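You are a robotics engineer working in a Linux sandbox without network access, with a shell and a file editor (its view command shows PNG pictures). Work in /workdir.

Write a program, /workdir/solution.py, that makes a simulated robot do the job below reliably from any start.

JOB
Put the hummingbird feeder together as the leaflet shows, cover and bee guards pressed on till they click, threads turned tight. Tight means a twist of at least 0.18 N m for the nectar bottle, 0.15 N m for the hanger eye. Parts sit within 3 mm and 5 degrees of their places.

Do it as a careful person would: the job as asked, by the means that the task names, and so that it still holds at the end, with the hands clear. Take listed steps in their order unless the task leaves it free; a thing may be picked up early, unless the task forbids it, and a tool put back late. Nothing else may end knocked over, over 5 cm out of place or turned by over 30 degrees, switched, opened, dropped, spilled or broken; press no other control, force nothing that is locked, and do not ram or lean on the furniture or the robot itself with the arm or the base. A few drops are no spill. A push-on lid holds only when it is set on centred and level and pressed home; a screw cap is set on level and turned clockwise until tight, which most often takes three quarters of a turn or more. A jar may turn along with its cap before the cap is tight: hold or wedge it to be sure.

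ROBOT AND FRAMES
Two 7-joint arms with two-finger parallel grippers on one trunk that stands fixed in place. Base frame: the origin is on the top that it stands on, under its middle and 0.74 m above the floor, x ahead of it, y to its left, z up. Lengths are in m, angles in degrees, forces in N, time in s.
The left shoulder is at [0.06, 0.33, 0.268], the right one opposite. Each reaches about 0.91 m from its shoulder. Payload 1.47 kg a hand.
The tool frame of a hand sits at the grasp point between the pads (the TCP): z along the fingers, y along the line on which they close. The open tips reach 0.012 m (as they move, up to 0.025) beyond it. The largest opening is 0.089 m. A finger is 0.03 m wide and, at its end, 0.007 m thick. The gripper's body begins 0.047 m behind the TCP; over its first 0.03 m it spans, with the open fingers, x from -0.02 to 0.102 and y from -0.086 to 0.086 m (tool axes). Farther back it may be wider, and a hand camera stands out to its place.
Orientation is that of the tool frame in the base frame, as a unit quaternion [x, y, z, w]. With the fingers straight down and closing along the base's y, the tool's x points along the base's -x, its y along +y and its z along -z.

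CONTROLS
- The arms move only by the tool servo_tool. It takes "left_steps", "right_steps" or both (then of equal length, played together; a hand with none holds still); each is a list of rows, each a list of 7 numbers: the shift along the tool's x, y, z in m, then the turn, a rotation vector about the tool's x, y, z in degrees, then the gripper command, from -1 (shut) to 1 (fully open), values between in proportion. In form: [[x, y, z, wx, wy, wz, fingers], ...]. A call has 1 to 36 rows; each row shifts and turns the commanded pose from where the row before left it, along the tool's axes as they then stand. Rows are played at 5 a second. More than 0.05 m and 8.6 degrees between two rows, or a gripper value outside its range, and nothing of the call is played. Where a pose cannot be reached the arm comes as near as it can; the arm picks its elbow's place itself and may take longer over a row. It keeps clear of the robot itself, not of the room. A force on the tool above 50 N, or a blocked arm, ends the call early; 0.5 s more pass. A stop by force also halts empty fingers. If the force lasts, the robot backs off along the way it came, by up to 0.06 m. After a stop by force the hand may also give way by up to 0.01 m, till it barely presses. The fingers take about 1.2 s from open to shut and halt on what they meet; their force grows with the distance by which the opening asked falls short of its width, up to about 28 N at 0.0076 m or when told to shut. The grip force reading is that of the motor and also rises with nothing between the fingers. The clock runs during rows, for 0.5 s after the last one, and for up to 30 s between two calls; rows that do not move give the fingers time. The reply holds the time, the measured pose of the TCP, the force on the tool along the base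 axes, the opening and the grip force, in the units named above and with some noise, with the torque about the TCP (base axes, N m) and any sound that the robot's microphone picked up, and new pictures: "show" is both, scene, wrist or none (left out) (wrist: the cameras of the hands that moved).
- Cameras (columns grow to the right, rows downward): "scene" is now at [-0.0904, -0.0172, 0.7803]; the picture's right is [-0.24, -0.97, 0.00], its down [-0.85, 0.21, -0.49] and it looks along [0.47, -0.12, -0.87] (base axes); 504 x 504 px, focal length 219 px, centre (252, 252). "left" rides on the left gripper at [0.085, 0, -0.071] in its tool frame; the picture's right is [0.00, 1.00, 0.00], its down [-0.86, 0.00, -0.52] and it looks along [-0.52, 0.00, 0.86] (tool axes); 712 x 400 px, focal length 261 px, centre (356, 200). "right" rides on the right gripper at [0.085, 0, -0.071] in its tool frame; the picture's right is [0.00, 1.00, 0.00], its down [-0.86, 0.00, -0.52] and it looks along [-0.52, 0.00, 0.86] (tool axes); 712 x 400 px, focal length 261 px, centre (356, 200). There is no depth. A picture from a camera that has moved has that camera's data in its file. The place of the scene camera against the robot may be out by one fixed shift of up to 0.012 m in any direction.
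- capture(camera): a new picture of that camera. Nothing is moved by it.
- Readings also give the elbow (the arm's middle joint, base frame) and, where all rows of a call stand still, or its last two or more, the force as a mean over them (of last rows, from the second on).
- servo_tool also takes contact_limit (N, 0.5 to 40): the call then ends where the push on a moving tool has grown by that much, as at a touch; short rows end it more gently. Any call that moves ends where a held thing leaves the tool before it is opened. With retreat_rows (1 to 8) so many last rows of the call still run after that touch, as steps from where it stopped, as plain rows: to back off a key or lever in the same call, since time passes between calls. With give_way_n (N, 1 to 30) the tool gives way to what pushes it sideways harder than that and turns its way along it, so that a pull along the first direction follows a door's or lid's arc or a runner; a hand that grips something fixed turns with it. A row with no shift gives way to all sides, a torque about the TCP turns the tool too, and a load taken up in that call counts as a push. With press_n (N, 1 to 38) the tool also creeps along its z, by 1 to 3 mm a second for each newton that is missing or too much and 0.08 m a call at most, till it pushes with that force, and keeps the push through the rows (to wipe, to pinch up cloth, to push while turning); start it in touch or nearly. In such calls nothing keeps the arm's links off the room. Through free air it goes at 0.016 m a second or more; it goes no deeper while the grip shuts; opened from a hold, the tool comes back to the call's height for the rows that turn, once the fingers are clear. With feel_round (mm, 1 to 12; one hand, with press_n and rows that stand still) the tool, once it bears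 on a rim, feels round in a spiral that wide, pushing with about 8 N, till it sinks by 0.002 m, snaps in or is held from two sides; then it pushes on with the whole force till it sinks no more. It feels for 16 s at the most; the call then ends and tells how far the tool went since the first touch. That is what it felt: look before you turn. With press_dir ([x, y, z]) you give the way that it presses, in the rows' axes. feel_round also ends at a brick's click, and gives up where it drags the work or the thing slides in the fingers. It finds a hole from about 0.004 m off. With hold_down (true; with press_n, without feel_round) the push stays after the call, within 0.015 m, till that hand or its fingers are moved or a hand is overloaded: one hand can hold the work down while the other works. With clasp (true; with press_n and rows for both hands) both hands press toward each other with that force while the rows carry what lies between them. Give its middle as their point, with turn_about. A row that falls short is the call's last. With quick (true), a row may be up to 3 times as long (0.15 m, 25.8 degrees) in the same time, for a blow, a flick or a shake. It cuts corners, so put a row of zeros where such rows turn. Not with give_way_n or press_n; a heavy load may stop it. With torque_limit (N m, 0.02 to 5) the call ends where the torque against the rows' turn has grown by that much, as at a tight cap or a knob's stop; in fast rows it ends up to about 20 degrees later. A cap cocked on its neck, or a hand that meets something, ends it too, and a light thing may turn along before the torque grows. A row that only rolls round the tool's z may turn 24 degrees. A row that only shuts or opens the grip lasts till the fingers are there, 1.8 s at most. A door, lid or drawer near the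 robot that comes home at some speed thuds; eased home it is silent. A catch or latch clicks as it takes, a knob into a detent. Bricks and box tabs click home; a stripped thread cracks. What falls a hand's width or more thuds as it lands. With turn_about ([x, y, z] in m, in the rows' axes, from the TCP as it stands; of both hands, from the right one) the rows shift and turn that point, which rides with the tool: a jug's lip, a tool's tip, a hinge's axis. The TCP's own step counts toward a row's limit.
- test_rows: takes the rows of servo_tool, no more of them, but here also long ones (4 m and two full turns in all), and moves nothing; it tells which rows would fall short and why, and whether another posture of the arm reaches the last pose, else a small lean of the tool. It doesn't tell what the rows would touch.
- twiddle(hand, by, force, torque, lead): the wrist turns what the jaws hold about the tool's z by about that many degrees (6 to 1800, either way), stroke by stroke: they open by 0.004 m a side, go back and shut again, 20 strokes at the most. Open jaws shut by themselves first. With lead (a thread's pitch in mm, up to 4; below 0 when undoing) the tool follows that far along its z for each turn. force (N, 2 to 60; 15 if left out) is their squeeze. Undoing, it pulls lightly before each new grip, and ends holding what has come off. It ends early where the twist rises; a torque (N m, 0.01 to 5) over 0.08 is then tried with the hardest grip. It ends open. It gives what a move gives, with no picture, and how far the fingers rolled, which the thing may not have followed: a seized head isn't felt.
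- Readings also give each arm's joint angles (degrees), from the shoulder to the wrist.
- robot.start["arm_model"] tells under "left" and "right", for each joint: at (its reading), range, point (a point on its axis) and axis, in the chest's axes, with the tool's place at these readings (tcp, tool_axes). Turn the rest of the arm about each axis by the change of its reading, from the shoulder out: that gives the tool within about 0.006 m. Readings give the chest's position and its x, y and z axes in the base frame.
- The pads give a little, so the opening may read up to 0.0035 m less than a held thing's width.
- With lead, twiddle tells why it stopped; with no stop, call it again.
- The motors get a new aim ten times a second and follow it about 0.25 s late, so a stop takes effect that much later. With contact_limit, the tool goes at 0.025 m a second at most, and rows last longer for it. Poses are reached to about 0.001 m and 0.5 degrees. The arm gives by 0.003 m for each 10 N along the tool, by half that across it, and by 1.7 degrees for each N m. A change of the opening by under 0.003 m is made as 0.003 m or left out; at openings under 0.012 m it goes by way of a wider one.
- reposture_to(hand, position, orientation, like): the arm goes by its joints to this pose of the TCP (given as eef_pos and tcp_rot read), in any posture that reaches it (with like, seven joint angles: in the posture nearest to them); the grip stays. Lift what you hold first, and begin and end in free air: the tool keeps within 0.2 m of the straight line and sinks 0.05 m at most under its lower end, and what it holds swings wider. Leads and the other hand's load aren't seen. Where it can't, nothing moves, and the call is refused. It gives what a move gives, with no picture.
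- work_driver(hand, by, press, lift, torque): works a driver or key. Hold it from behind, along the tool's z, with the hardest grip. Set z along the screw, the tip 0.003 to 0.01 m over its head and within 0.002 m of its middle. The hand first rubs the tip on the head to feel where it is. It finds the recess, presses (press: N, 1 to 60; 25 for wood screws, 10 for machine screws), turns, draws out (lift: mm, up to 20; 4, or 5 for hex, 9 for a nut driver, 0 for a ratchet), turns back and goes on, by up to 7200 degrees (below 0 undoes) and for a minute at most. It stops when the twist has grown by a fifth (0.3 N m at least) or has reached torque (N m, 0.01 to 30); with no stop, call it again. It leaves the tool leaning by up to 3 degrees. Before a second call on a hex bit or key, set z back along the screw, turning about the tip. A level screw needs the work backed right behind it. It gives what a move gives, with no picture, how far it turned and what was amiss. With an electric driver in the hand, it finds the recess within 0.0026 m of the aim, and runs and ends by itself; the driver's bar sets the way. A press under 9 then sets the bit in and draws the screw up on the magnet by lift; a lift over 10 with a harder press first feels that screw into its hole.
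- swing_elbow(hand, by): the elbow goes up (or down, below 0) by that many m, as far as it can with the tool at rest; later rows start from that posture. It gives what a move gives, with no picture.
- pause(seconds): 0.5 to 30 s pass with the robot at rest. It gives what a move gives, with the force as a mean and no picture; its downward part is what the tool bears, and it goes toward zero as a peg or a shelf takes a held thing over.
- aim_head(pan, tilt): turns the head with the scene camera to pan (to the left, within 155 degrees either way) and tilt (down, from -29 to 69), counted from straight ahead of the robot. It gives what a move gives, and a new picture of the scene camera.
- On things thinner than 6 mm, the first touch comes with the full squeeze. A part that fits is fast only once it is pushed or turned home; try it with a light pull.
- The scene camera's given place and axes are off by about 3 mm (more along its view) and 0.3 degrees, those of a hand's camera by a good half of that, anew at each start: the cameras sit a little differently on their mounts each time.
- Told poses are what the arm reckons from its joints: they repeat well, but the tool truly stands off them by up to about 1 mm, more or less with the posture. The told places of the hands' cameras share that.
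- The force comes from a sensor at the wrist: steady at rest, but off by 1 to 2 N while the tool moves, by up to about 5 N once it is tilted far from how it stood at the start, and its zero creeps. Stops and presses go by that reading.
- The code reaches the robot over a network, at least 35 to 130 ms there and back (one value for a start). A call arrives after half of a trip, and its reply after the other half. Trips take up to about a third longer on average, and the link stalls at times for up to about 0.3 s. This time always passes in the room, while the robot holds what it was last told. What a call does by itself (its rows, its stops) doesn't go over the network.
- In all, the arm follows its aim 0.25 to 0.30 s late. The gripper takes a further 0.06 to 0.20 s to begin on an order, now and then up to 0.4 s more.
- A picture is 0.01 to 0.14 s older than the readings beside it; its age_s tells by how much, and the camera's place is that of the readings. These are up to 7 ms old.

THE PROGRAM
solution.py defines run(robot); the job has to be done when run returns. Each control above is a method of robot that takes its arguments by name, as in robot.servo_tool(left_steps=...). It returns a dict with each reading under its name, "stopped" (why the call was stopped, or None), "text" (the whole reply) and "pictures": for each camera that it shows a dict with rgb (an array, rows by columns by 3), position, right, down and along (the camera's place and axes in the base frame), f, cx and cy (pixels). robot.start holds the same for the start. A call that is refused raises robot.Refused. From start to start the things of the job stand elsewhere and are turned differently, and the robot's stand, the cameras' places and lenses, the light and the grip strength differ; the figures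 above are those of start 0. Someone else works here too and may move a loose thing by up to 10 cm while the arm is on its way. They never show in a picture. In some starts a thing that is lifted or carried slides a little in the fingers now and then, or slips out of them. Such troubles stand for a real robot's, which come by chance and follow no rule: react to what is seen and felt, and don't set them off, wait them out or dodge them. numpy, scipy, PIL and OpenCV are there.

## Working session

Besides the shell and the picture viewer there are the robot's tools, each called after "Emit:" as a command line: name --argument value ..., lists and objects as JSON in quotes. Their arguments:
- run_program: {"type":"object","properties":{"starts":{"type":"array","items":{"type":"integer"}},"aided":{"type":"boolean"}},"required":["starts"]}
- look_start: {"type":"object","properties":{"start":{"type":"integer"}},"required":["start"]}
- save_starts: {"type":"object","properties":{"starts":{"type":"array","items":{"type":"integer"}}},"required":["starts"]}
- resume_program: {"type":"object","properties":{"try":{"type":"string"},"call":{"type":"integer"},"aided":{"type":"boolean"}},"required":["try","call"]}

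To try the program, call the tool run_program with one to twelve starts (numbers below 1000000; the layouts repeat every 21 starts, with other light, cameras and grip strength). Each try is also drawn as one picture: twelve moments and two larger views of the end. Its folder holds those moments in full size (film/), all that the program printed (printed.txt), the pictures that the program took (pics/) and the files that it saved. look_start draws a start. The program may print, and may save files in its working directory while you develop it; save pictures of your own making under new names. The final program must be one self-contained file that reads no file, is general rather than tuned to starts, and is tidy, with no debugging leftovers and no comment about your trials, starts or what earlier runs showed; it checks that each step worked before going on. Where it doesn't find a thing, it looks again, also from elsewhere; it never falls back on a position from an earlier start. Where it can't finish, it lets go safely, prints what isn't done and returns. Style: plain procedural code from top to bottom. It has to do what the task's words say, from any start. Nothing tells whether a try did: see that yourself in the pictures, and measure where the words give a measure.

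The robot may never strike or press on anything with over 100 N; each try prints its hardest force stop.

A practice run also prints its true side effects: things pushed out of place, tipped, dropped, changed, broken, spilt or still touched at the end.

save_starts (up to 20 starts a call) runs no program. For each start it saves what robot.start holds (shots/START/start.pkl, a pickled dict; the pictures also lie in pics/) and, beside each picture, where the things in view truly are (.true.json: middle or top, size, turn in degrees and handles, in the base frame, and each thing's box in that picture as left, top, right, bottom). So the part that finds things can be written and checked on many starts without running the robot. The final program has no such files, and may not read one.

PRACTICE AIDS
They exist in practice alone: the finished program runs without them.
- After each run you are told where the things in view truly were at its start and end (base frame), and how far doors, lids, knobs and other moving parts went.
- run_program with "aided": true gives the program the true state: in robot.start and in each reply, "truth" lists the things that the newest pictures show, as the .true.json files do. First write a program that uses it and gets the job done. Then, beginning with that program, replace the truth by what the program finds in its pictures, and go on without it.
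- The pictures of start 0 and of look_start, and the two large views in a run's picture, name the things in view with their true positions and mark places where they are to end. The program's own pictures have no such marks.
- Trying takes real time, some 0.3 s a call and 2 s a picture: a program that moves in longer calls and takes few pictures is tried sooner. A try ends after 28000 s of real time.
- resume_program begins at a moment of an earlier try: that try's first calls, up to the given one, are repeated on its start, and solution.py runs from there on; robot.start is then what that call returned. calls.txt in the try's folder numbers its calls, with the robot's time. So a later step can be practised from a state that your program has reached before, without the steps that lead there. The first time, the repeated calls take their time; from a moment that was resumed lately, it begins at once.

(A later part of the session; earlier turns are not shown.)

```bash
cd /workdir; cat src/35_room.py src/40_find.py src/45_measure.py
```

```text
# ---------------------------------------------------------------- the table and the leaflet

MAP_HALF, MAP_STEP = 1.5, 0.01


def table_votes(view, points):
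    """1 where points of the table's plane show its colour, -1 where they show a warmer one, 0 where unseen."""
    rgb = cv2.GaussianBlur(view.rgb, (0, 0), 1.2) + 0.02
    votes = np.clip(2.5 - 33 * np.log(rgb[..., 0] / rgb[..., 2]), -1, 1)
    votes[view.hidden] = 0
    return sample(votes, project(view, points), 0)


def find_table(views):
    """The table's edges as rows (nx, ny, d): the rectangle round the robot that holds most of the table's colour."""
    grid = level_grid(np.zeros(3), MAP_HALF, MAP_STEP)
    votes = np.clip(sum(table_votes(view, grid) for view in views) / 2, -1, 1) - 0.05
    middle, best = len(grid) // 2, (-np.inf, None)
    for yaw in np.arange(0, 90, 0.75) * DEG:
        turned = sample(votes, (grid @ turn_about_axis(2, yaw).T)[..., 1::-1] / MAP_STEP + middle, -1)
        low, high = [middle - 10] * 2, [middle + 10] * 2
        for axis in (0, 1) * 3:
            strip = np.take(turned, range(low[1 - axis], high[1 - axis]), axis=1 - axis).sum(axis=1 - axis)
            total = np.r_[0, np.cumsum(strip)]
            low[axis], high[axis] = total[:middle].argmin(), middle + total[middle:].argmax()
        score = turned[low[0]:high[0], low[1]:high[1]].sum()
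        if score > best[0]:
            reach = np.r_[np.array(high) - middle - 0.5, middle - np.array(low) + 0.5] * MAP_STEP
            best = score, np.column_stack([heading(yaw + np.arange(4) * 90 * DEG)[:, :2], reach])
    return best[1]


def paper_votes(view, points):
    """1 where printed paper hides points of the table, -1 where the plain table shows, 0 where neither does."""
    rgb = cv2.GaussianBlur(view.rgb, (0, 0), 0.8) + 0.02
    light, warmth, window = rgb.mean(axis=2), np.log(rgb[..., 0] / rgb[..., 2]), np.ones((5, 5))
    even = cv2.dilate(light, window) < 1.12 * cv2.erode(light, window)
    paper = (light > 1.25) & (warmth > 0.03) & (warmth < 0.2)
    paper = cv2.morphologyEx(paper.astype(np.uint8), cv2.MORPH_CLOSE, np.ones((9, 9))) > 0
    votes = np.where(paper, 1., -1. * (even & (np.abs(warmth) < 0.05) & ((light < 1.25) | (warmth < 0.02))))
    votes[view.hidden] = 0
    return sample(votes, project(view, points), 0)


def find_leaflet(views):
    """The pose of the wedge that covers most of the paper and least of the plain table in the pictures."""
    grid = level_grid(np.zeros(3), MAP_HALF, 1.5 * MAP_STEP)
    votes = np.array([paper_votes(view, grid) for view in views]) * (inside_table(grid) > 0.02)
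    seen = votes != 0
    origins = np.repeat([view.pose[:3, 3] for view in views], seen.sum(axis=(1, 2)), axis=0)
    directions = np.vstack([grid[where] for where in seen]) - origins
    directions /= np.linalg.norm(directions, axis=1)[:, None]
    gains = votes[seen]

    def gain(x, step=1):
        T = upright([x[0], x[1], 0], x[2])
        covered = hits_faces(origins[::step], directions[::step], leaflet_faces(T))
        in_front = (origins[::step] - T[:3, 3]) @ T[:3, :3] @ [0, -LEAFLET[2], LEAFLET[1] + LEAFLET_RIDGE] > 0
        return np.where(in_front, gains[::step], np.minimum(gains[::step], 0.3))[covered].sum()

    papered = ndimage.uniform_filter(np.maximum(votes, 0).sum(axis=0), 13)[::3, ::3]
    places = grid[::3, ::3][papered > 0.3 * papered.max()]
    places = places[::1 + len(places) // 80]
    starts = sorted((np.r_[p[:2], yaw] for p in places for yaw in np.arange(0, 360, 20) * DEG),
                    key=lambda x: -gain(x, 23))
    fits = []
    for x in starts[:8]:
        for size, step in ((4, 7), (2, 7), (1, 3), (0.4, 1)):
            moves = np.vstack([np.zeros(3), np.eye(3), -np.eye(3)]) * [0.01, 0.01, 2 * DEG] * size
            for _ in range(12):
                move = max(moves, key=lambda m: gain(x + m, step))
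                x = x + move
                if not move.any():
                    break
        fits.append(x)
    x = max(fits, key=gain)
    return upright([x[0], x[1], 0], x[2])


# ---------------------------------------------------------------- noticing the parts on the table

def loose_count(kind):
    """How many parts of this kind should be lying about."""
    used = sum(k == kind for k, _ in S.mounted) + (S.held is not None and S.held.kind == kind)
    return (5 if kind in ('flower', 'guard') else 1) - used


def solids_of(kind, colour=None):
    """A part's solids; the basin's include what has been put on it, or the pieces of one colour."""
    more = S.mounted if kind == 'basin' else []
    return SOLIDS[kind] + [carried(T, s) for k, T in more if colour in (None, COLOUR[k]) for s in SOLIDS[k]]


def coloured_area(view, kind, T, shape=None, corner=(0, 0)):
    area = silhouette(view, solids_of(kind, COLOUR[kind]), T, shape, corner)
    return area & ~silhouette(view, RING_HOLE, T, shape, corner) if kind == 'ring' else area


def grown(mask, pixels):
    return cv2.dilate(mask.astype(np.uint8), np.ones((2 * int(pixels) + 1,) * 2)) > 0


def cut_out(mask, corner, shape):
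    """A window of a mask that may reach over its border."""
    shift = np.array([[1., 0, -corner[0]], [0, 1, -corner[1]]])
    return cv2.warpAffine(mask.astype(np.uint8), shift, shape[::-1], flags=cv2.INTER_NEAREST) > 0


def mean_pixel(mask):
    return np.argwhere(mask).mean(axis=0)[::-1]


def slide_onto(view, kind, T, blob, seen, corner, rounds):
    """Slides a part over the table onto a blob; gives their overlap, the share of the part in sight, and its pose."""
    height, aim = middle_of(kind, T)[2], mean_pixel(blob) + corner
    for left in range(rounds, -1, -1):
        area = coloured_area(view, kind, T, blob.shape, corner)
        shown = area & seen
        if not blob.sum() / 4 < shown.sum() < 8 * blob.sum():
            return 0, 0, T
        if left:
            T = shifted(T, on_level(view, aim, height) - on_level(view, mean_pixel(shown) + corner, height))
    return (shown & blob).sum() / (shown | blob).sum(), shown.sum() / area.sum(), T


def has_socket(view, T):
    """Whether a red disc is dark or grey in the middle, as the cover is and the basin is not."""
    middle = sample(view.rgb[..., 0], project(view, carried(T, level_grid(0.028 * UP, 0.011, 0.002))))
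    round_it = sample(view.rgb[..., 0], project(view, carried(T, circle(0.045, 0.015)[None])))
    return np.percentile(middle, 20) < 0.7 * np.median(round_it)


def explain(view, kinds, blob, seen, corner):
    """The part that looks most like a blob, or None."""
    fits, pixel = [], mean_pixel(blob) + corner
    for kind in kinds:
        T = upright(on_level(view, pixel, HEIGHT[kind] / 2) * [1, 1, 0])
        fit = slide_onto(view, kind, T, blob, seen, corner, 4)
        if kind in ('basin', 'cover') and 'cover' in kinds and has_socket(view, fit[2]) != (kind == 'cover'):
            continue
        fits.append((fit, kind))
        if kind in ('bottle', 'eye'):
            middle, direction = on_level(view, pixel, LYING_HEIGHT[kind]), 0
            for turns in (np.arange(0, 360, 30), np.array([-10, 0, 10, 170, 180, 190]), np.arange(-6, 7, 3)):
                tries = [slide_onto(view, kind, lying(kind, middle, direction + turn * DEG), blob, seen, corner, 2)
                         for turn in turns]
                fit = max(tries, key=lambda tried: tried[0])
                middle, direction = middle_of(kind, fit[2]), yaw_of(fit[2][:3, 2])
            fits.append((fit, kind))
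    if fits:
        (overlap, share, T), kind = max(fits, key=lambda fit: fit[0][0])
        if overlap > (0.3 if kind == 'ring' else 0.45) and share > 0.5 and inside_table(T[:3, 3]) > 0:
            sharpness = view.f / np.linalg.norm(T[:3, 3] - view.pose[:3, 3])
            return SimpleNamespace(kind=kind, pose=T, trust=overlap ** 2 * share ** 3 * sharpness, misses=0)


def parts_in(view, kinds, mask, seen):
    """The parts of these kinds that the blobs of a mask can be taken for."""
    kinds = [kind for kind in kinds if loose_count(kind) > 0]
    size = 2 * int(0.7 + (0.016 if 'ring' in kinds else 0.003) * view.f / (view.pose[2, 3] + 0.1)) + 1
    joined = cv2.morphologyEx(mask.astype(np.uint8), cv2.MORPH_CLOSE, np.ones((size, size)))
    count, labels, boxes, middles = cv2.connectedComponentsWithStats(joined)
    found = []
    for label in range(1, count * bool(kinds)):
        x, y, width, height, area = boxes[label]
        distance = np.linalg.norm(on_level(view, middles[label], 0) - view.pose[:3, 3])
        if area < max(3, (0.5 * min(RADIUS[kind] for kind in kinds) * view.f / distance) ** 2):
            continue
        margin = max(width, height) + 3
        corner, shape = np.array([x, y]) - margin, (height + 2 * margin, width + 2 * margin)
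        blob, in_sight = cut_out(labels == label, corner, shape), cut_out(seen, corner, shape)
        if 'ring' not in kinds:
            blob = ndimage.binary_fill_holes(blob)
        if (blob & in_sight).any():
            found.append(explain(view, kinds, blob & in_sight, in_sight, corner))
    return [thing for thing in found if thing]


def in_plain_sight(view, points):
    """Which points of the table a camera looks down on steeply enough, and from near enough."""
    to = points - view.pose[:3, 3]
    distance = np.linalg.norm(to, axis=-1)
    inside = (np.abs(project(view, points) / view.centre - 1) < 0.93).all(axis=-1)
    return inside & (-to[..., 2] > 0.55 * distance) & (distance < view.f / 215)


def notice(view):
    """Brings the list of things up to date with a picture, and notes in it what it shows."""
    seen, view.sightings = ~view.hidden, []
    if S.held is not None:
        seen &= ~grown(silhouette(view, SOLIDS[S.held.kind], tool(S.held.hand) @ S.held.pose), view.f / 40)
    view.cells = in_plain_sight(view, S.cells) & (sample(seen, project(view, S.cells)[None], 0)[0] > 0.9)
    S.seen |= view.cells
    for kinds in (('basin', 'cover', 'bottle'), ('ring',), ('moat',), ('guard', 'eye'), ('flower',)):
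        colour = COLOUR[kinds[0]]
        mask = colour_mask(view, colour) & seen
        mask &= grown(view.tabletop, 0.2 * view.f if colour == 'red' else 0)
        for thing in [thing for thing in S.things if thing.kind in kinds]:
            area = coloured_area(view, thing.kind, thing.pose)
            whole = np.abs(project(view, thing.pose[:3, 3]) / view.centre - 1).max() < 0.9 and seen[area].all()
            if whole and area.sum() > 25 and not (mask & area).sum() > 0.04 * area.sum():
                forget(thing)
        for new in parts_in(view, kinds, mask, seen):
            view.sightings.append(new)
            enter(new)
        for thing in S.things:
            if thing.kind in kinds and thing.kind != 'ring':
                seen &= ~grown(silhouette(view, solids_of(thing.kind), thing.pose), 1 + view.f / 150)


def forget(thing):
    S.things = [other for other in S.things if other is not thing]


def enter(new):
    """Adds a sighting to the list, unless the thing has been seen better and has not moved since."""
    def apart(old):
        return flat_distance(middle_of(old.kind, old.pose), middle_of(new.kind, new.pose))

    def overlaps(old):
        small, large = sorted([RADIUS[old.kind], RADIUS[new.kind]])
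        return COLOUR[old.kind] == COLOUR[new.kind] and apart(old) < max(0.025, large + small / 2)

    same = [old for old in S.things if overlaps(old)]
    if all(new.trust > old.trust or (new.kind == old.kind and apart(old) > 0.01 + 3 / new.trust) for old in same):
        new.misses = max([old.misses for old in same], default=0)
        S.things = [old for old in S.things if not overlaps(old)] + [new]


# ---------------------------------------------------------------- measuring in close pictures

FINGER_EDGES = [((11, 45, 11.47), (-11, 45, 11.47), 12), ((-15.56, 45, 8), (-15.65, 45, -21), 14),
                ((15.77, 47.5, 10.87), (15.77, 51, 10.87), 5), ((15.77, 51.59, -3), (15.77, 51.54, 9), 8)]
PORT_TOP = 33 * MM


def nudged(T, change, pivot=None):
    """A pose shifted and turned in its own axes, about its origin or about a point given in its frame."""
    R = Rotation.from_rotvec(change[3:6]).as_matrix()
    return T @ pose(change[:3] + (0 if pivot is None else pivot - R @ pivot), R)


def falling_edges(image, pixels, normals, reach):
    """For each pixel, where the image falls most steeply along its normal, and by how much it falls there."""
    along = np.arange(-reach - 1.5, reach + 1.6, 0.25)
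    spots = pixels[:, None] + along[:, None] * normals[:, None]
    sideways = (normals[:, ::-1] * [1, -1])[:, None]
    profile = sum(sample(image, spots + k * sideways) for k in (-0.8, 0, 0.8)) / 3
    slope = -ndimage.gaussian_filter1d(profile, 2.5, axis=1, order=1, mode='nearest')
    row, at = np.arange(len(pixels)), slope[:, 6:-6].argmax(axis=1) + 6
    before, peak, after = slope[row, at - 1], slope[row, at], slope[row, at + 1]
    offset = along[at] + np.clip(0.125 * (before - after) / np.minimum(before - 2 * peak + after, -1e-9), -0.25, 0.25)
    fall = (profile[row, at - 6] - profile[row, at + 6]) * (peak >= np.maximum(before, after))
    return pixels + offset[:, None] * normals, fall


def calibrate(hand, view):
    """Finds how the hand's camera sits on its mount from the edges of the wide open fingers."""
    points, tangents = [], []
    for side in (1, -1):
        for a, b, n in FINGER_EDGES:
            a, b = (np.array([a, b]) * [1, side, 1] * MM)[::side]
            points.append(np.linspace(a, b, n))
            tangents.append(np.tile(b - a, (n, 1)))
    points, tangents = np.vstack(points), np.vstack(tangents)

    def pixels(x, where=points):
        return project(SimpleNamespace(pose=nudged(CAMERA_MOUNT, x), f=view.f, centre=view.centre), where)

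    x, spread = np.zeros(7), np.array([0.0017] * 3 + [0.002] * 3 + [0.3])
    for reach in (10, 5, 3):
        run = pixels(x, points + 0.01 * tangents) - pixels(x)
        normals = run[:, ::-1] * [1, -1] / np.linalg.norm(run, axis=1)[:, None]
        found, fall = falling_edges(view.rgb.mean(axis=2), pixels(x), normals, reach)
        clear = fall > 0.1
        fit = least_squares(lambda y: np.r_[(((found - pixels(y)) * normals).sum(axis=1) + y[6]) * clear,
                                            0.15 * y / spread],
                            x, loss='cauchy', f_scale=0.3 if reach < 6 else 1.5, x_scale=spread)
        x = fit.x
    S.mountings[hand].append(np.r_[(clear & (np.abs(fit.fun[:-7]) < 0.4)).mean(), x])
    best = np.array(sorted(S.mountings[hand], key=lambda found: -found[0])[:7])
    S.mount[hand] = nudged(CAMERA_MOUNT, np.median(best[best[:, 0] > best[0, 0] - 0.1, 1:], axis=0))


def outline_points(view, solids, T):
    """Points on the outline of some solids, in their frame, and the outward normals in the picture."""
    points, normals = [], []
    for k, corners in enumerate(solids):
        pixels = project(view, carried(T, corners))
        hull = cv2.convexHull(pixels.astype(np.float32), returnPoints=False)[:, 0]
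        a, b = hull, np.roll(hull, -1)
        run = pixels[b] - pixels[a]
        length = np.linalg.norm(run, axis=1)
        total = np.r_[0, np.cumsum(length)]
        marks = np.arange(0, total[-1], max(1.5, total[-1] / 160))
        side = np.searchsorted(total, marks, 'right') - 1
        share = ((marks - total[side]) / length[side])[:, None]
        here = corners[a[side]] * (1 - share) + corners[b[side]] * share
        covered = grown(silhouette(view, solids[:k] + solids[k + 1:], T), 1)
        free = sample(covered, project(view, carried(T, here))[None], 1)[0] == 0
        points.append(here[free])
        normals.append(((run / length[:, None])[side, ::-1] * [1, -1])[free])
    return np.vstack(points), np.vstack(normals)


def fit_outline(view, solids, image, T, spread, pivot=None):
    """Fits a pose to the edges of a part's colour; gives it with the share of the outline that was found.

    The spread tells how far the pose may be out along and about each of its own axes."""
    spread, change, share = np.maximum(spread, 1e-7), np.zeros(6), 0
    pixel = np.linalg.norm(carried(T, solids[0].mean(axis=0)) - view.pose[:3, 3]) / view.f
    first = np.clip(max(spread[:3].max(), 0.04 * spread[3:].max()) / pixel, 3, 14)
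    for reach in (first, max(first / 2, 3), 2.5, 1.75):
        points, normals = outline_points(view, solids, nudged(T, change, pivot))
        if len(points) < 12:
            return T, 0
        found, fall = falling_edges(image if reach < 3 else np.minimum(image, 0.3),
                                    project(view, carried(nudged(T, change, pivot), points)), normals, reach)
        beyond = sample(image, (found + 2.5 * normals)[None])[0]
        clear = (fall > 0.05) & (beyond < 0.04 + 0.6 * fall)

        def misfit(x):
            gaps = ((found - project(view, carried(nudged(T, x, pivot), points))) * normals).sum(axis=1)
            return np.r_[(gaps - x[6]) * clear, 0.5 * x[:6] / spread, 3 * x[6]]

        fit = least_squares(misfit, np.r_[change, 0], loss='cauchy', f_scale=reach / 4, x_scale=np.r_[spread, 1])
        change, share = fit.x[:6], (clear & (np.abs(fit.fun[:-7]) < 1)).mean()
    return nudged(T, change, pivot), share


def find_dot(view, image, T, radius, reach):
    """The dark dot on a bright ground nearest the origin of T in its xy plane: its offset there, and its contrast."""
    step = radius / 8
    grid = level_grid(np.zeros(3), reach + 2.2 * radius, step)
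    patch = sample(image, project(view, carried(T, grid)))
    smooth = cv2.GaussianBlur(patch, (0, 0), 2.5)
    ground = np.min([np.roll(smooth, shift, (0, 1)) for shift in np.round(circle(13.5, 0, 12)[:, :2]).astype(int)], 0)
    depth = np.where(flat_distance(grid, 0) <= reach, ground - smooth, -9)
    at = np.unravel_index(depth.argmax(), depth.shape)
    if depth[at] <= 0:
        return np.zeros(3), 0
    offset, dark = grid[at], np.clip((ground[at] - patch) / depth[at] - 0.25, 0, 0.4)
    for _ in range(3):
        weights = dark * (flat_distance(grid, offset) < 1.5 * radius) + 1e-9
        offset = (grid * weights[..., None]).sum(axis=(0, 1)) / weights.sum()
    return offset, depth[at] / max(ground[at], 0.1)


def round_profile(view, image, T, radii, z):
    """An image along circles about a part's axis, by degrees, with the five fifths of the turn laid on each other."""
    pixels = project(view, carried(T, np.array([circle(radius, z, 360) for radius in radii])))
    values = sample(image, pixels).mean(axis=0)
    values -= ndimage.median_filter(values, 73, mode='wrap')
    return np.sort(values.reshape(5, 72), axis=0)[1:4].mean(axis=0)


def turned_to_peak(T, profile, width):
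    peak = ndimage.gaussian_filter1d(profile, width, mode='wrap').argmax()
    return T @ upright([0, 0, 0], wrapped(peak * DEG, FIFTH))


def redness(view):
    return 1 - view.rgb[..., 1] / np.maximum(view.rgb[..., 0], 0.05)


def shows(view, kind, T):
    """The share of a part's outline, at this pose, that the picture fills with the part's colour."""
    area = silhouette(view, SOLIDS[kind], T)
    if kind == 'ring':
        area &= ~silhouette(view, RING_HOLE, T)
    least = {'red': 0.1, 'green': 0.04, 'yellow': 0.12, 'white': 0.6}[COLOUR[kind]]
    return (strength(view, COLOUR[kind])[area] > least).sum() / max(area.sum(), 1)


def measure(view, kind, T, reach):
    """The exact pose of a part that is within reach of the pose T in a close picture, and how well it fits.

    The x axis of a ring runs along a spoke, of a cover through a port, of a flower along a petal, and of an
    eye across its loop."""
    image = strength(view, COLOUR[kind])
    if kind == 'flower':
        offset, contrast = find_dot(view, image, T @ pose(8 * MM * UP), 5.1 * MM, reach)
        T = T @ pose(offset)
        return turned_to_peak(T, round_profile(view, image, T, (0.013, 0.014), 8 * MM), 7), contrast
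    spread = [reach, reach, 0, 0, 0, 0] if stands(T) else [reach, 0, reach, 0, 0.2, 0]
    solids = SOLIDS[kind][:1] if kind == 'eye' and stands(T) else SOLIDS[kind]
    T, share = fit_outline(view, solids, image, T, spread, HEIGHT[kind] / 2 * UP)
    if kind == 'guard':
        offset, contrast = find_dot(view, image, T @ pose(14 * MM * UP), 1.3 * MM, 2.5 * MM)
        return T @ pose(offset), share * (contrast > 0.15)
    if kind == 'ring':
        T = turned_to_peak(T, round_profile(view, image, T, (0.072, 0.075, 0.078), 5 * MM), 1.5)
    if kind == 'cover':
        T = turned_to_peak(T, -round_profile(view, redness(view), T, (0.045, 0.046, 0.047), PORT_TOP), 1)
    if kind == 'eye' and stands(T):
        loop = np.array([[np.cos(a), 0, np.sin(a)] for a in np.linspace(0, np.pi, 19)]) * 0.0123 + 0.0395 * UP
        turns = [T @ upright([0, 0, 0], turn * DEG) for turn in range(-90, 90, 5)]
        brass = np.minimum(image, 0.3)
        T = max(turns, key=lambda P: sample(brass, project(view, carried(P, loop[None]))).sum())
    return T, share


def measure_load(view, load):
    """Where a held part really is in the tool's frame, and how well that fits the picture."""
    image, T = strength(view, COLOUR[load.kind]), view.tool @ load.pose
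    if load.kind in ('flower', 'guard'):
        radius = 5.1 * MM if load.kind == 'flower' else 1.3 * MM
        offset, contrast = find_dot(view, image, T @ pose(HEIGHT[load.kind] * UP), radius, 4 * MM)
        return load.pose @ pose(offset), contrast
    solids, pads = [carried(load.pose, s) for s in SOLIDS[load.kind]], (tip_reach(load.width) - 0.005) * UP
    hangs = load.kind in ('ring', 'basin')
    fits = [fit_outline(view, solids, image, nudged(view.tool, np.r_[0, 0, 0, sag * DEG, 0, 0], pads),
                        [0.002, 0.001, 0.002, 0.1 * hangs, 0.08, 0.02 * hangs], pads)
            for sag in ((0, -6, 6, -12, 12, -18, 18) if hangs else (0,))]
    T, share = max(fits, key=lambda fit: fit[1])
    return np.linalg.inv(view.tool) @ T @ load.pose, share


def port_pose(feeder, port, z):
    return feeder @ upright(PORT_CIRCLE * heading(port * FIFTH) + z * UP, port * FIFTH)


def read_ports(view, T, focus):
    """The feeder's pose from the dots on its ports and guards, with what sits on the ports noted; None if unclear."""
    flowers = sum(kind == 'flower' for kind, _ in S.mounted)
    profile = -round_profile(view, redness(view), T, (0.045, 0.046, 0.047), 0.0555 if flowers < 2 else 0.05)
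    for start in (T, turned_to_peak(T, profile, 1 if flowers < 2 else 5)):
        dots = {}
        for port in range(5):
            top = port_pose(start, port, 0.0575)
            is_guard = np.median(sample(strength(view, 'yellow'), project(view, carried(top, circle(0.004)[None])))) > 0.2
            top = port_pose(start, port, 0.0598 if is_guard else 0.0555)
            offset, contrast = (find_dot(view, strength(view, 'yellow'), top, 1.3 * MM, 3.5 * MM) if is_guard
                                else find_dot(view, redness(view), top, 1.8 * MM, 3.5 * MM))
            if contrast > 0.17 and (np.abs(project(view, top[:3, 3]) / view.centre - 1) < 0.96).all():
                dots[port] = carried(top, offset)
            S.log('dot', port, is_guard, offset[:2] / MM, contrast)  # dev
        weights = np.array([[2 if port == focus else 1] for port in dots])

        def moved(x):
            return start @ upright([x[0], x[1], 0], x[2])

        def misfit(x):
            gaps = [(port_pose(moved(x), port, 0)[:2, 3] - dot[:2]) / MM for port, dot in dots.items()]
            return np.r_[(np.array(gaps) * weights).ravel(), x[:2] / MM / 8]

        if len(dots) > 1:
            fit = least_squares(misfit, np.zeros(3), loss='soft_l1', f_scale=0.5, x_scale=[MM, MM, DEG])
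            gaps = np.linalg.norm(fit.fun[:-2].reshape(-1, 2) / weights, axis=1)
            S.log('dots fit', fit.x / [MM, MM, DEG], gaps)  # dev
            if (gaps < 0.9).sum() >= min(3, len(dots)):
                return moved(fit.x)
    return None


def measure_feeder(view, T, kind, port):
    """The feeder's exact pose, taken from the features that matter for mounting this kind of part, or None."""
    mounted = [name for name, _ in S.mounted]
    if 'bottle' in mounted:
        stud = solid((4, 177 if 'moat' in mounted else 173), (4, 188.5), (3.5, 189))
        image = view.rgb @ np.float32([1, 0, -1] if 'moat' in mounted else [0, 1, -1])
        T, share = fit_outline(view, [stud], image, T, [0.006, 0.006, 0, 0, 0, 0])
        S.log('stud share', share)  # dev
        return T if share > 0.4 else None
    solids = ([solid((65, 22.5), (65, 35.5), (63, 37.5))] if 'cover' in mounted else
              [solid((60.5, 20), (60, 32.5), (58.5, 34))] if 'ring' in mounted else SOLIDS['basin'])
    T, share = fit_outline(view, solids, strength(view, 'red'), T, [0.006, 0.006, 0, 0, 0, 0])
    S.log('feeder outline', T[:2, 3] / MM, share)  # dev
    if share < 0.25:
        return None
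    if kind == 'cover' and 'cover' not in mounted:
        return turned_to_peak(T, round_profile(view, strength(view, 'green'), T, (0.072, 0.075, 0.078), 0.013), 1.5)
    return read_ports(view, T, port) if 'cover' in mounted and kind != 'bottle' else T
```

```bash
cd /workdir; cat src/50_space.py src/55_grips.py
```

```text
# ---------------------------------------------------------------- free space and paths

WALL_GAP = 0.06
TRAVEL_FLOOR = 0.06


def hand_shape(width, load=None):
    """The spheres that ride on a tool: gripper, fingers at an opening, and a part that is held."""
    spheres = [HAND_SPHERES, finger_spheres(width)]
    if load is not None:
        points = carried(load.pose, np.vstack(SOLIDS[load.kind])[::4])
        spheres.append(np.column_stack([points, np.full(len(points), 1e-4)]))
    return np.vstack(spheres)


def load_of(hand):
    return S.held if S.held is not None and S.held.hand == hand else None


def shape_now(hand):
    return hand_shape(opening(hand), load_of(hand))


def posts(skip=()):
    """The things on the table as upright cylinders (x, y, radius, top)."""
    found = [np.array([9., 9, 0, 0])]
    for thing in S.things:
        kind, T = thing.kind, thing.pose
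        if any(thing is other for other in skip):
            continue
        if not stands(T):
            found += [np.r_[carried(T, z * UP)[:2], RADIUS[kind], 2 * LYING_HEIGHT[kind]]
                      for z in np.linspace(0.1, 0.9, 5) * HEIGHT[kind]]
            continue
        for piece, place in [(kind, np.eye(4))] + (S.mounted if kind == 'basin' else []):
            x, y, z = (T @ place)[:3, 3]
            found.append(np.array([x, y, RADIUS[piece], z + HEIGHT[piece]]))
    return np.array(found)


def sphere_gaps(centres, radii, spheres):
    """The least gap between each set of spheres (n, m) and some other spheres."""
    a, b = centres.astype(np.float32), spheres[:, :3].astype(np.float32)
    squared = (a ** 2).sum(axis=-1)[..., None] - 2 * a @ b.T + (b ** 2).sum(axis=-1)
    return ((np.sqrt(np.maximum(squared, 0)) - spheres[:, 3].astype(np.float32)).min(axis=-1) - radii).min(axis=-1)


def clearance(hand, q, shape, skip=(), travelling=False, others=None):
    """How much room each posture leaves beyond the safety margins; below zero it must not be taken."""
    centres, radii, link = arm_spheres(hand, q, shape)
    moving, outer, on_tool = link > 0, link > 3, link == 7
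    walls = (S.walls - centres[:, moving, :2] @ S.table[:, :2].T).min(axis=-1) - radii[moving]
    faces = leaflet_faces(S.leaflet)
    leaflet = (centres[:, moving] @ faces[:, :3].T + faces[:, 3]).max(axis=-1) - radii[moving] - 0.015
    above = centres[..., 2] - radii
    floor = above - TRAVEL_FLOOR if travelling else np.where(radii > 0.01, above - 0.004, 20 * (above + 0.0015))
    x, y, radius, top = posts(skip).T
    beside = np.hypot(centres[:, outer, :1] - x, centres[:, outer, 1:2] - y) - radius
    things = np.hypot(np.maximum(beside, 0), np.maximum(centres[:, outer, 2:] - top, 0)).min(axis=-1) - radii[outer]
    own_base = flat_distance(FIXED_SPHERES[:, :2], SHOULDER[hand][:2]) < 0.1
    upper_arm = np.linalg.norm(centres[:, on_tool, None] - centres[:, None, link < 3], axis=-1) - radii[link < 3]
    gaps = [walls.min(axis=1), leaflet.min(axis=1), floor.min(axis=1),
            things.min(axis=1) - (0.015 if travelling else 0),
            (upper_arm.min(axis=-1) - radii[on_tool]).min(axis=1) - 0.01,
            sphere_gaps(centres[:, moving], radii[moving], FIXED_SPHERES[~own_base]) - (0.015 if travelling else 0.005),
            sphere_gaps(centres[:, outer], radii[outer], FIXED_SPHERES[own_base]) - (0.015 if travelling else 0.005)]
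    if others is not None:
        gaps.append(sphere_gaps(centres, radii, others) - 0.03)
    S.gaps = np.array(gaps)  # dev
    return np.min(gaps, axis=0)


def strain(q):
    """How awkward postures are: near a joint's stop, stretched out, or twisted out of the upright plane."""
    room = np.minimum(q - JOINT_MIN, JOINT_MAX - q).min(axis=-1)
    return (np.where((room < 6 * DEG) | (q[..., 3] < 34 * DEG), np.inf, 0) + 3 * np.maximum(0.35 - room, 0)
            + 2 * np.maximum(1.0 - q[..., 3], 0) + 3 * np.maximum(0.35 - np.abs(q[..., 5]), 0)
            + (0.3 * np.sin(q[..., [2, 4]]) ** 2 + 0.2 * np.abs(q[..., [2, 4]])).sum(axis=-1))


def poses_between(A, B, step, turn):
    """Evenly spaced poses after A up to B."""
    rotation = Rotation.from_matrix(A[:3, :3].T @ B[:3, :3]).as_rotvec()
    n = int(max(np.linalg.norm(B[:3, 3] - A[:3, 3]) / step, np.linalg.norm(rotation) / turn) - 1e-6) + 1
    return [pose(A[:3, 3] + (B[:3, 3] - A[:3, 3]) * k / n, A[:3, :3] @ Rotation.from_rotvec(rotation * k / n).as_matrix())
            for k in range(1, n + 1)]


def track(hand, q, stops):
    """The postures (n, steps, 7) that postures q at the first stop pass through as the tool visits the others."""
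    passed = [q]
    for A, B in zip(stops, stops[1:]):
        for T in poses_between(A, B, 0.06, 31 * DEG):
            family = np.vstack([postures_for(hand, T), np.full(7, 99.)])
            apart = np.linalg.norm(passed[-1][:, None] - family, axis=-1)
            passed.append(np.where(apart.min(axis=1)[:, None] < 1, family[apart.argmin(axis=1)], 99))
    return np.stack(passed, axis=1)


def plan_visit(hand, stops, shape, skip=(), start=None):
    """The best way through a list of tool poses: its cost and its postures, or None."""
    if np.linalg.norm(np.array(stops)[:, :3, 3] - SHOULDER[hand], axis=1).max() > 0.93:
        return None
    if start is None:
        family = postures_for(hand, stops[0])
        family = family[np.argsort(strain(family))][:(strain(family) < 4).sum()]
        elbows = np.round(link_frames(hand, family)[0][:, 3] / 0.06) if len(family) else np.zeros((0, 3))
        arrivals = family[np.sort(np.unique(elbows, axis=0, return_index=True)[1])[:6]]
    else:
        arrivals = start[None]
    if not len(arrivals):
        return None
    ways = track(hand, arrivals, stops)
    costs = strain(ways[:, start is not None:]).max(axis=1)
    for k in np.argsort(costs)[:np.isfinite(costs).sum()]:
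        room = clearance(hand, ways[k], shape, skip)
        if start is not None:
            room = room[1:] - min(room[0], 0)
        if room.min() >= 0:
            tightness = np.interp(room.min(), [0, 0.008, 0.027], [1.6, 0.6, 0])
            return SimpleNamespace(hand=hand, stops=stops, postures=ways[k], cost=costs[k] + tightness)
    return None


def upright_postures(hand):
    """Postures all round the shoulder with the arm in an upright plane and the fingers down."""
    found = []
    for reach in (0.2, 0.28, 0.37, 0.48, 0.6):
        for z in (0.12, 0.18, 0.26, 0.36, 0.47):
            family = postures_for(hand, pose(SHOULDER[hand] * [1, 1, 0] + [reach, 0, z], tool_axes(0)))
            family = family[(np.abs(family[:, [0, 2, 4, 6]]).max(axis=1) < 0.02) & np.isfinite(strain(family))]
            found += [q + np.eye(7)[0] * swing * DEG for q in family[:1] for swing in range(-168, 169, 14)]
    return np.array(found)


def with_rolls(postures, rolls):
    return np.vstack([np.column_stack([postures[:, :6], np.full(len(postures), roll)]) for roll in rolls])


def joint_line(a, b, step=0.04):
    return np.linspace(a, b, 2 + int(np.abs((b - a) * [1.3, 1.3, 1, 1, 0.5, 0.5, 0.4]).max() / step))


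def find_path(hand, start, goal, shape, others=None, step_limit=900):
    """Postures from start to goal between which the joints may move evenly, or None.

    With a part in the hand the path keeps low and over the table."""
    laden = load_of(hand) is not None

    def room(q):
        gaps = clearance(hand, q, shape, travelling=True, others=others)
        return np.minimum(gaps, inside_table(link_frames(hand, q)[0][:, 7]) - 0.02) if laden else gaps

    ends = np.array([start, goal])
    allowance = np.minimum(room(ends), 0) - 0.003
    if room(joint_line(start, goal)).min() >= allowance.max():
        return [start, goal]
    lifts = [track(hand, q[None], [tool_at(hand, q), shifted(tool_at(hand, q), 0.24 * UP)])[0, 1:] for q in ends]
    rolls = np.unique(np.round([start[6], goal[6], (start[6] + goal[6]) / 2], 1).tolist() + [0])
    nodes = np.vstack(lifts + [with_rolls(S.upright[hand], rolls)])
    nodes = nodes[np.isfinite(strain(nodes))]
    nodes = np.vstack([ends, nodes[np.concatenate([room(part) for part in np.array_split(nodes, 16)]) >= 0]])
    allowance = np.r_[allowance, np.zeros(len(nodes) - 2)]
    heights = link_frames(hand, nodes)[0][:, 7, 2]

    def cost_from(k):
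        apart = np.abs(nodes - nodes[k])
        return 0.5 + apart.max(axis=1) + 0.2 * apart.sum(axis=1) + (6 if laden else 1) * heights

    ahead, spent, parent, offers = cost_from(1), {0: 0}, {}, {0: cost_from(0)}
    ahead[1] = 0
    best = offers[0].copy()
    best[0] = np.inf
    for _ in range(step_limit):
        k = int((best + 1.3 * ahead).argmin())
        if not np.isfinite(best[k]):
            return None
        source = min(offers, key=lambda j: offers[j][k])
        if room(joint_line(nodes[source], nodes[k])).min() < min(allowance[source], allowance[k]):
            offers[source][k] = np.inf
            best[k] = min(offer[k] for offer in offers.values())
            continue
        spent[k], parent[k] = best[k], source
        if k == 1:
            path = [1]
            while path[-1]:
                path.append(parent[path[-1]])
            return list(nodes[path[::-1]])
        offers[k] = spent[k] + cost_from(k)
        best = np.minimum(best, offers[k])
        best[list(spent)] = np.inf
    return None


def hops(hand, a, b):
    """An even joint motion cut into pieces along which the tool neither sags nor swings wide."""
    line = link_frames(hand, np.linspace(a, b, 13))[0][:, 7]
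    run = line[-1] - line[0]
    along = np.clip((line - line[0]) @ run / (run @ run + 1e-9), 0, 1)
    swing = np.linalg.norm(line - line[0] - along[:, None] * run, axis=1).max()
    if swing < 0.12 and line[:, 2].min() > min(line[0, 2], line[-1, 2]) - 0.02 and np.abs(b - a).max() < 170 * DEG:
        return [b]
    return hops(hand, a, (a + b) / 2) + hops(hand, (a + b) / 2, b)


# ---------------------------------------------------------------- how each part is gripped and where it goes

# Opening to approach with, width when held, height of the fingertips and of the middle of the grip, all in mm.
GRIPS = {'basin': (18, 3.5, 12, 24), 'ring': (18, 7.3, 2, 5), 'cover': (58, 48.7, 19, 28), 'flower': (39, 28.8, 1.6, 5),
         'guard': (27, 16, 3.5, 7), 'bottle': (74, 51.2, 102, 113), 'moat': (68, 53.5, 4, 9), 'eye': (40, 4.8, 32, 42)}
LYING_GRIPS = {'bottle': (86, 52, 12, 26), 'eye': (44, 22, 4, 11), 'guard': (34, 16, 2.5, 8)}
ALONG_LYING = {'bottle': (0.085, 0.11, 0.06), 'eye': (0.0225, 0.025), 'guard': (0.008,)}
ERECTING_LEANS = {'bottle': (45, 30, 57, -33, 15), 'eye': (57, 66, -33), 'guard': (57, -33)}
PAD_HALF = 15.5 * MM

# Height above the table of a part's underside where it first meets the feeder, and where it ends.
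ENTRY = {'ring': 0.034, 'cover': 0.034, 'flower': 0.0555, 'guard': 0.0555, 'bottle': 0.0585, 'moat': 0.189, 'eye': 0.189}
SEAT = {'ring': 0.008, 'cover': 0.0225, 'flower': 0.038, 'guard': 0.046, 'bottle': 0.038, 'moat': 0.173, 'eye': 0.177}


def grip_numbers(kind, T):
    return np.array((GRIPS if stands(T) else LYING_GRIPS)[kind]) * MM


def grip_pose(kind, T, point, yaw, lean):
    """The tool pose at which the pads close on a part at a point of the table, with their lowest corner off it."""
    _, width, tips, middle = grip_numbers(kind, T)
    R = tool_axes(yaw, lean)
    if lean == 0:
        return pose(np.r_[point[:2], tips + tip_reach(width)], R)
    side = np.sign(lean)
    ahead = min((middle - tips) / np.tan(2 * abs(lean)), PAD_HALF * np.cos(lean))
    corner = np.r_[point[:2], tips] - side * ahead * heading(yaw)
    return pose(corner - R @ [-side * PAD_HALF, 0, tip_reach(width)], R)


def grip_options(kind, T, leans):
    """Tool poses at which a part can be gripped, each with a cost."""
    options, best = [], 0 if stands(T) else 45
    if stands(T):
        own = yaw_of(T[:3, 0])
        if kind in ('ring', 'basin'):
            for k, off, flip in np.ndindex(5, 3, 2):
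                angle = own + FIFTH * (k + 0.5) + (off - 1) * 14 * DEG
                point = T[:3, 3] + (0.0875 if kind == 'ring' else 0.0583) * heading(angle)
                options.append((point, angle + np.pi * (flip - 0.5), 0.2 * abs(off - 1)))
        else:
            count = {'flower': 10, 'eye': 2}.get(kind, 20)
            options = [(T[:3, 3], own + (kind == 'flower') * np.pi / 2 + k * 2 * np.pi / count, 0) for k in range(count)]
    else:
        for (rank, along), flip, skew in product(enumerate(ALONG_LYING[kind]), (0, np.pi), (0, -15, 15, -28, 28)):
            options.append((carried(T, along * UP), yaw_of(T[:3, 2]) + flip + skew * DEG, 0.3 * rank + abs(skew) / 12))
    return [SimpleNamespace(tool=grip_pose(kind, T, point, yaw, lean * DEG), lean=lean, cost=cost + abs(lean - best) / 50)
            for point, yaw, cost in options for lean in leans]


def look_pose(axes, target, distance, floor=0.09):
    """The tool pose that shows a target well above the fingers in the hand's picture."""
    T = pose(target - axes @ (CAMERA_MOUNT[:3, 3] + distance * np.array([-np.sin(0.38), 0, np.cos(0.38)])), axes)
    return shifted(T, max(floor - T[2, 3], 0) * UP)


def raised(T, height):
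    return shifted(T, max(height - T[2, 3], 0) * UP)


def pick_stops(kind, T, grip):
    """Where the tool looks at a part, where it stands over it, and where it grips it."""
    size = RADIUS[kind] if stands(T) else HEIGHT[kind] / 2
    top = carried(T, HEIGHT[kind] * UP) if stands(T) else middle_of(kind, T)
    over = shifted(grip, max(top[2] + 0.055 - grip[2, 3], 0.04) * UP)
    return [look_pose(grip[:3, :3], top, 0.15 + size, over[2, 3] + 0.025), over, grip]


def lift_pose(kind, T, grip):
    return shifted(grip, (0.11 if kind in ('ring', 'basin') else 0.075) * UP)


def plan_pick(hand, thing, grip, start=None):
    stops = pick_stops(thing.kind, thing.pose, grip)
    shape = hand_shape(grip_numbers(thing.kind, thing.pose)[0])
    if start is not None:
        stops = [tool(hand)] + stops
    return plan_visit(hand, stops + [lift_pose(thing.kind, thing.pose, grip)], shape, [thing], start)


def load_for(hand, thing, grip):
    """A part as it will sit in the hand: the closing fingers bring it to their middle and square to their pads."""
    T = np.linalg.inv(grip) @ thing.pose
    if not stands(thing.pose):
        level = grip[:3, 1] * [1, 1, 0]
        direction = np.cross(level, UP) * np.sign(np.cross(level, UP) @ thing.pose[:3, 2])
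        point = carried(thing.pose, UP * np.clip((grip[:3, 3] - thing.pose[:3, 3]) @ level / (
            thing.pose[:3, 2] @ level + 1e-9), 0, HEIGHT[thing.kind]))
        turn = upright(point, wrapped(yaw_of(direction) - yaw_of(thing.pose[:3, 2]))) @ pose(-point)
        T = np.linalg.inv(grip) @ turn @ thing.pose
    if thing.kind == 'flower':
        T[1, 3] = -1.1 * MM * np.sign(np.cos(5 * np.arctan2(T[1, 1], T[1, 0])))
    elif thing.kind not in ('ring', 'basin'):
        T[1, 3] = 0
    return SimpleNamespace(hand=hand, kind=thing.kind, pose=T, width=grip_numbers(thing.kind, thing.pose)[1])


def seat_options(kind, feeder, port):
    """Poses in which a part may end on the feeder, each with a cost."""
    if kind in ('flower', 'guard'):
        place = feeder @ upright(PORT_CIRCLE * heading(port * FIFTH) + SEAT[kind] * UP, port * FIFTH)
        turns = np.arange(0, 360, 72 if kind == 'flower' else 12)
    else:
        place = feeder @ pose(SEAT[kind] * UP)
        turns = np.arange(0, 360, 72 if kind == 'cover' else 24)
    return [place @ upright([0, 0, 0], turn * DEG) for turn in turns]


def feeder_look(load, seat):
    """The tool pose that shows the place of a held part without the part hiding it."""
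    axes = (seat @ np.linalg.inv(load.pose))[:3, :3]
    target = np.r_[seat[:2, 3], ENTRY[load.kind]]
    aside = {'ring': (0.04, -0.08 * np.sign(load.pose[1, 3]), 0.13), 'cover': (0.035, 0.14, 0.13),
             'bottle': (0.035, 0.09, 0.16)}.get(load.kind)
    if aside is None:
        return [look_pose(axes, target, 0.165 if load.kind == 'eye' else 0.15)]
    return [pose(target - axes @ (np.array(aside) * [1, side, 1]), axes) for side in (1, -1)[:1 + (load.kind != 'ring')]]


def plan_mounting(load, feeder, port, start=None):
    """The cheapest visit to the feeder that puts a held part in its place, or None."""
    plans = []
    for seat in seat_options(load.kind, feeder.pose, port):
        end = seat @ np.linalg.inv(load.pose)
        if load.kind in ('flower', 'guard') and abs(end[:3, 1] @ (seat - feeder.pose)[:3, 3]) > 0.37 * PORT_CIRCLE:
            continue
        for look in feeder_look(load, seat):
            stops = [look, shifted(end, (ENTRY[load.kind] - SEAT[load.kind] + 0.03) * UP), end]
            if load.kind in ('bottle', 'eye'):
                stops += [end @ upright([0, 0, 0], turn * DEG) for turn in (110, 215)]
            plan = plan_visit(load.hand, stops, hand_shape(load.width + 0.02, load), [feeder])
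            if plan:
                plan.seat, plan.cost = seat, plan.cost + (0 if start is None else effort(start, plan))
                plans.append(plan)
    return min(plans, key=lambda plan: plan.cost, default=None)


def effort(start, plan):
    return 0.1 * np.abs(plan.postures[0] - start).max()


def serving_costs(kind, feeder, ports):
    """For each hand that can put this kind of part on the feeder, what that costs."""
    sample_part = SimpleNamespace(kind=kind, pose=np.eye(4))
    grip = grip_options(kind, sample_part.pose, [0])[2 * (kind == 'ring')].tool
    costs = {}
    for hand, port in product(HANDS, ports):
        plan = None if hand in costs else plan_mounting(load_for(hand, sample_part, grip), feeder, port)
        if plan:
            costs[hand] = plan.cost
    return costs


def pick_plans(thing, hands, leans):
    """The ways to pick a thing up, cheapest first; hands gives each hand's extra cost."""
    plans = []
    for hand, option in product(hands, grip_options(thing.kind, thing.pose, leans)):
        plan = plan_pick(hand, thing, option.tool)
        if plan:
            plan.cost += option.cost + hands[hand] + effort(joints(hand), plan) + 0.4 * (hand != S.last_hand)
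            plan.load, plan.lean = load_for(hand, thing, option.tool), option.lean
            plans.append(plan)
    return sorted(plans, key=lambda plan: plan.cost)


def free_spots(size, near, hands, skip):
    """Clear places on the table, well within reach of one of the hands and not far from a point, best first."""
    grid = S.cells
    x, y, radius, _ = np.vstack([posts(skip), np.pad(grid[~S.seen], ((0, 0), (0, 1)))]).T
    faces = leaflet_faces(S.leaflet)
    room = np.min([(np.hypot(grid[:, :1] - x, grid[:, 1:2] - y) - radius).min(axis=1),
                   (grid @ faces[:, :3].T + faces[:, 3]).max(axis=1) - 0.04, inside_table(grid) - 0.02,
                   flat_distance(grid[:, None], FIXED_SPHERES[FIXED_SPHERES[:, 2] < 0.3, :3]).min(axis=1) - 0.1], 0)
    reach = np.min([np.abs(flat_distance(grid, SHOULDER[hand]) - 0.47) for hand in hands], axis=0)
    cost = (10 * np.maximum(reach - 0.1, 0) + 15 * np.maximum(size + 0.07 - room, 0) + flat_distance(grid, near)
            + 5 * np.maximum(0.2 - inside_table(grid), 0))
    spots = []
    for k in np.argsort(cost):
        if room[k] > size + 0.015 and len(spots) < 14 and all(flat_distance(grid[k], p) > 0.06 for p in spots):
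            spots.append(grid[k])
    return spots


def plan_setting_down(load, near, takers, skip=(), erect=True):
    """A visit that sets a held part on a free place: upright, where one of the takers can grip it from above."""
    kind = load.kind
    size = 0.085 if kind == 'basin' else max(RADIUS[kind], 0.03) if erect else HEIGHT[kind] / 2
    for spot in free_spots(size, near, takers, skip):
        plans = []
        for yaw in np.arange(0, 360, 24) * DEG:
            place = upright(spot, yaw) if erect else lying(kind, spot, yaw)
            end = place @ np.linalg.inv(load.pose)
            stops = [shifted(end, 0.085 * UP), end, shifted(end, 0.12 * UP)]
            plan = plan_visit(load.hand, stops, hand_shape(load.width + 0.02, load), skip)
            if plan:
                plan.place, plan.cost = place, plan.cost + effort(joints(load.hand), plan)
                plans.append(plan)
        for plan in sorted(plans, key=lambda plan: plan.cost)[:3]:
            if suits(SimpleNamespace(kind=kind, pose=plan.place), takers, skip):
                return plan
    return None


def suits(thing, takers, skip):
    """Whether work could go on with a thing if it stood there, in place of those to skip."""
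    things = S.things
    S.things = [other for other in things if not any(other is old for old in skip)] + [thing]
    if thing.kind == 'basin':
        good = workable(thing)
    else:
        plans = pick_plans(thing, dict.fromkeys(takers, 0), [0] if stands(thing.pose) else ERECTING_LEANS[thing.kind])
        good = any(plan.cost < 1.6 and plan.load.pose[2, 2] < -0.2 for plan in plans)
    S.things = things
    return good


def workable(feeder):
    """Whether every step can be done with ease on a basin at this place."""
    return all(min(serving_costs(kind, feeder, [port]).values(), default=9) < 1.5
               for kind in SEAT for port in range(5 if kind == 'flower' else 1))


def plan_moving(thing, takers):
    """A way to pick up a thing that has to be stood up or brought nearer before it can be mounted, or None."""
    leans = (0, 15, 30, 45, 58, 70, -18, -33) if stands(thing.pose) else (45, 57, 66, 30, 15, 0, -33)
    plans = pick_plans(thing, {hand: 0.2 * (hand not in takers) for hand in HANDS}, leans)
    ways = [(plan.cost + 3 * max(plan.load.pose[2, 2] + 0.7, 0), plan, True) for plan in plans
            if plan.load.pose[2, 2] < -0.2]
    ways += [(plan.cost + 2 + S.shifts, plan, False) for plan in plans if not stands(thing.pose)]
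    tried = set()
    for _, plan, erect in sorted(ways, key=lambda way: way[0]):
        manner = plan.hand, erect, round(plan.load.pose[2, 2], 1), round(plan.load.pose[0, 2], 1)
        if manner not in tried:
            tried.add(manner)
            if plan_setting_down(plan.load, thing.pose[:3, 3], takers, [thing], erect):
                plan.erect = erect
                return plan
    return None
```

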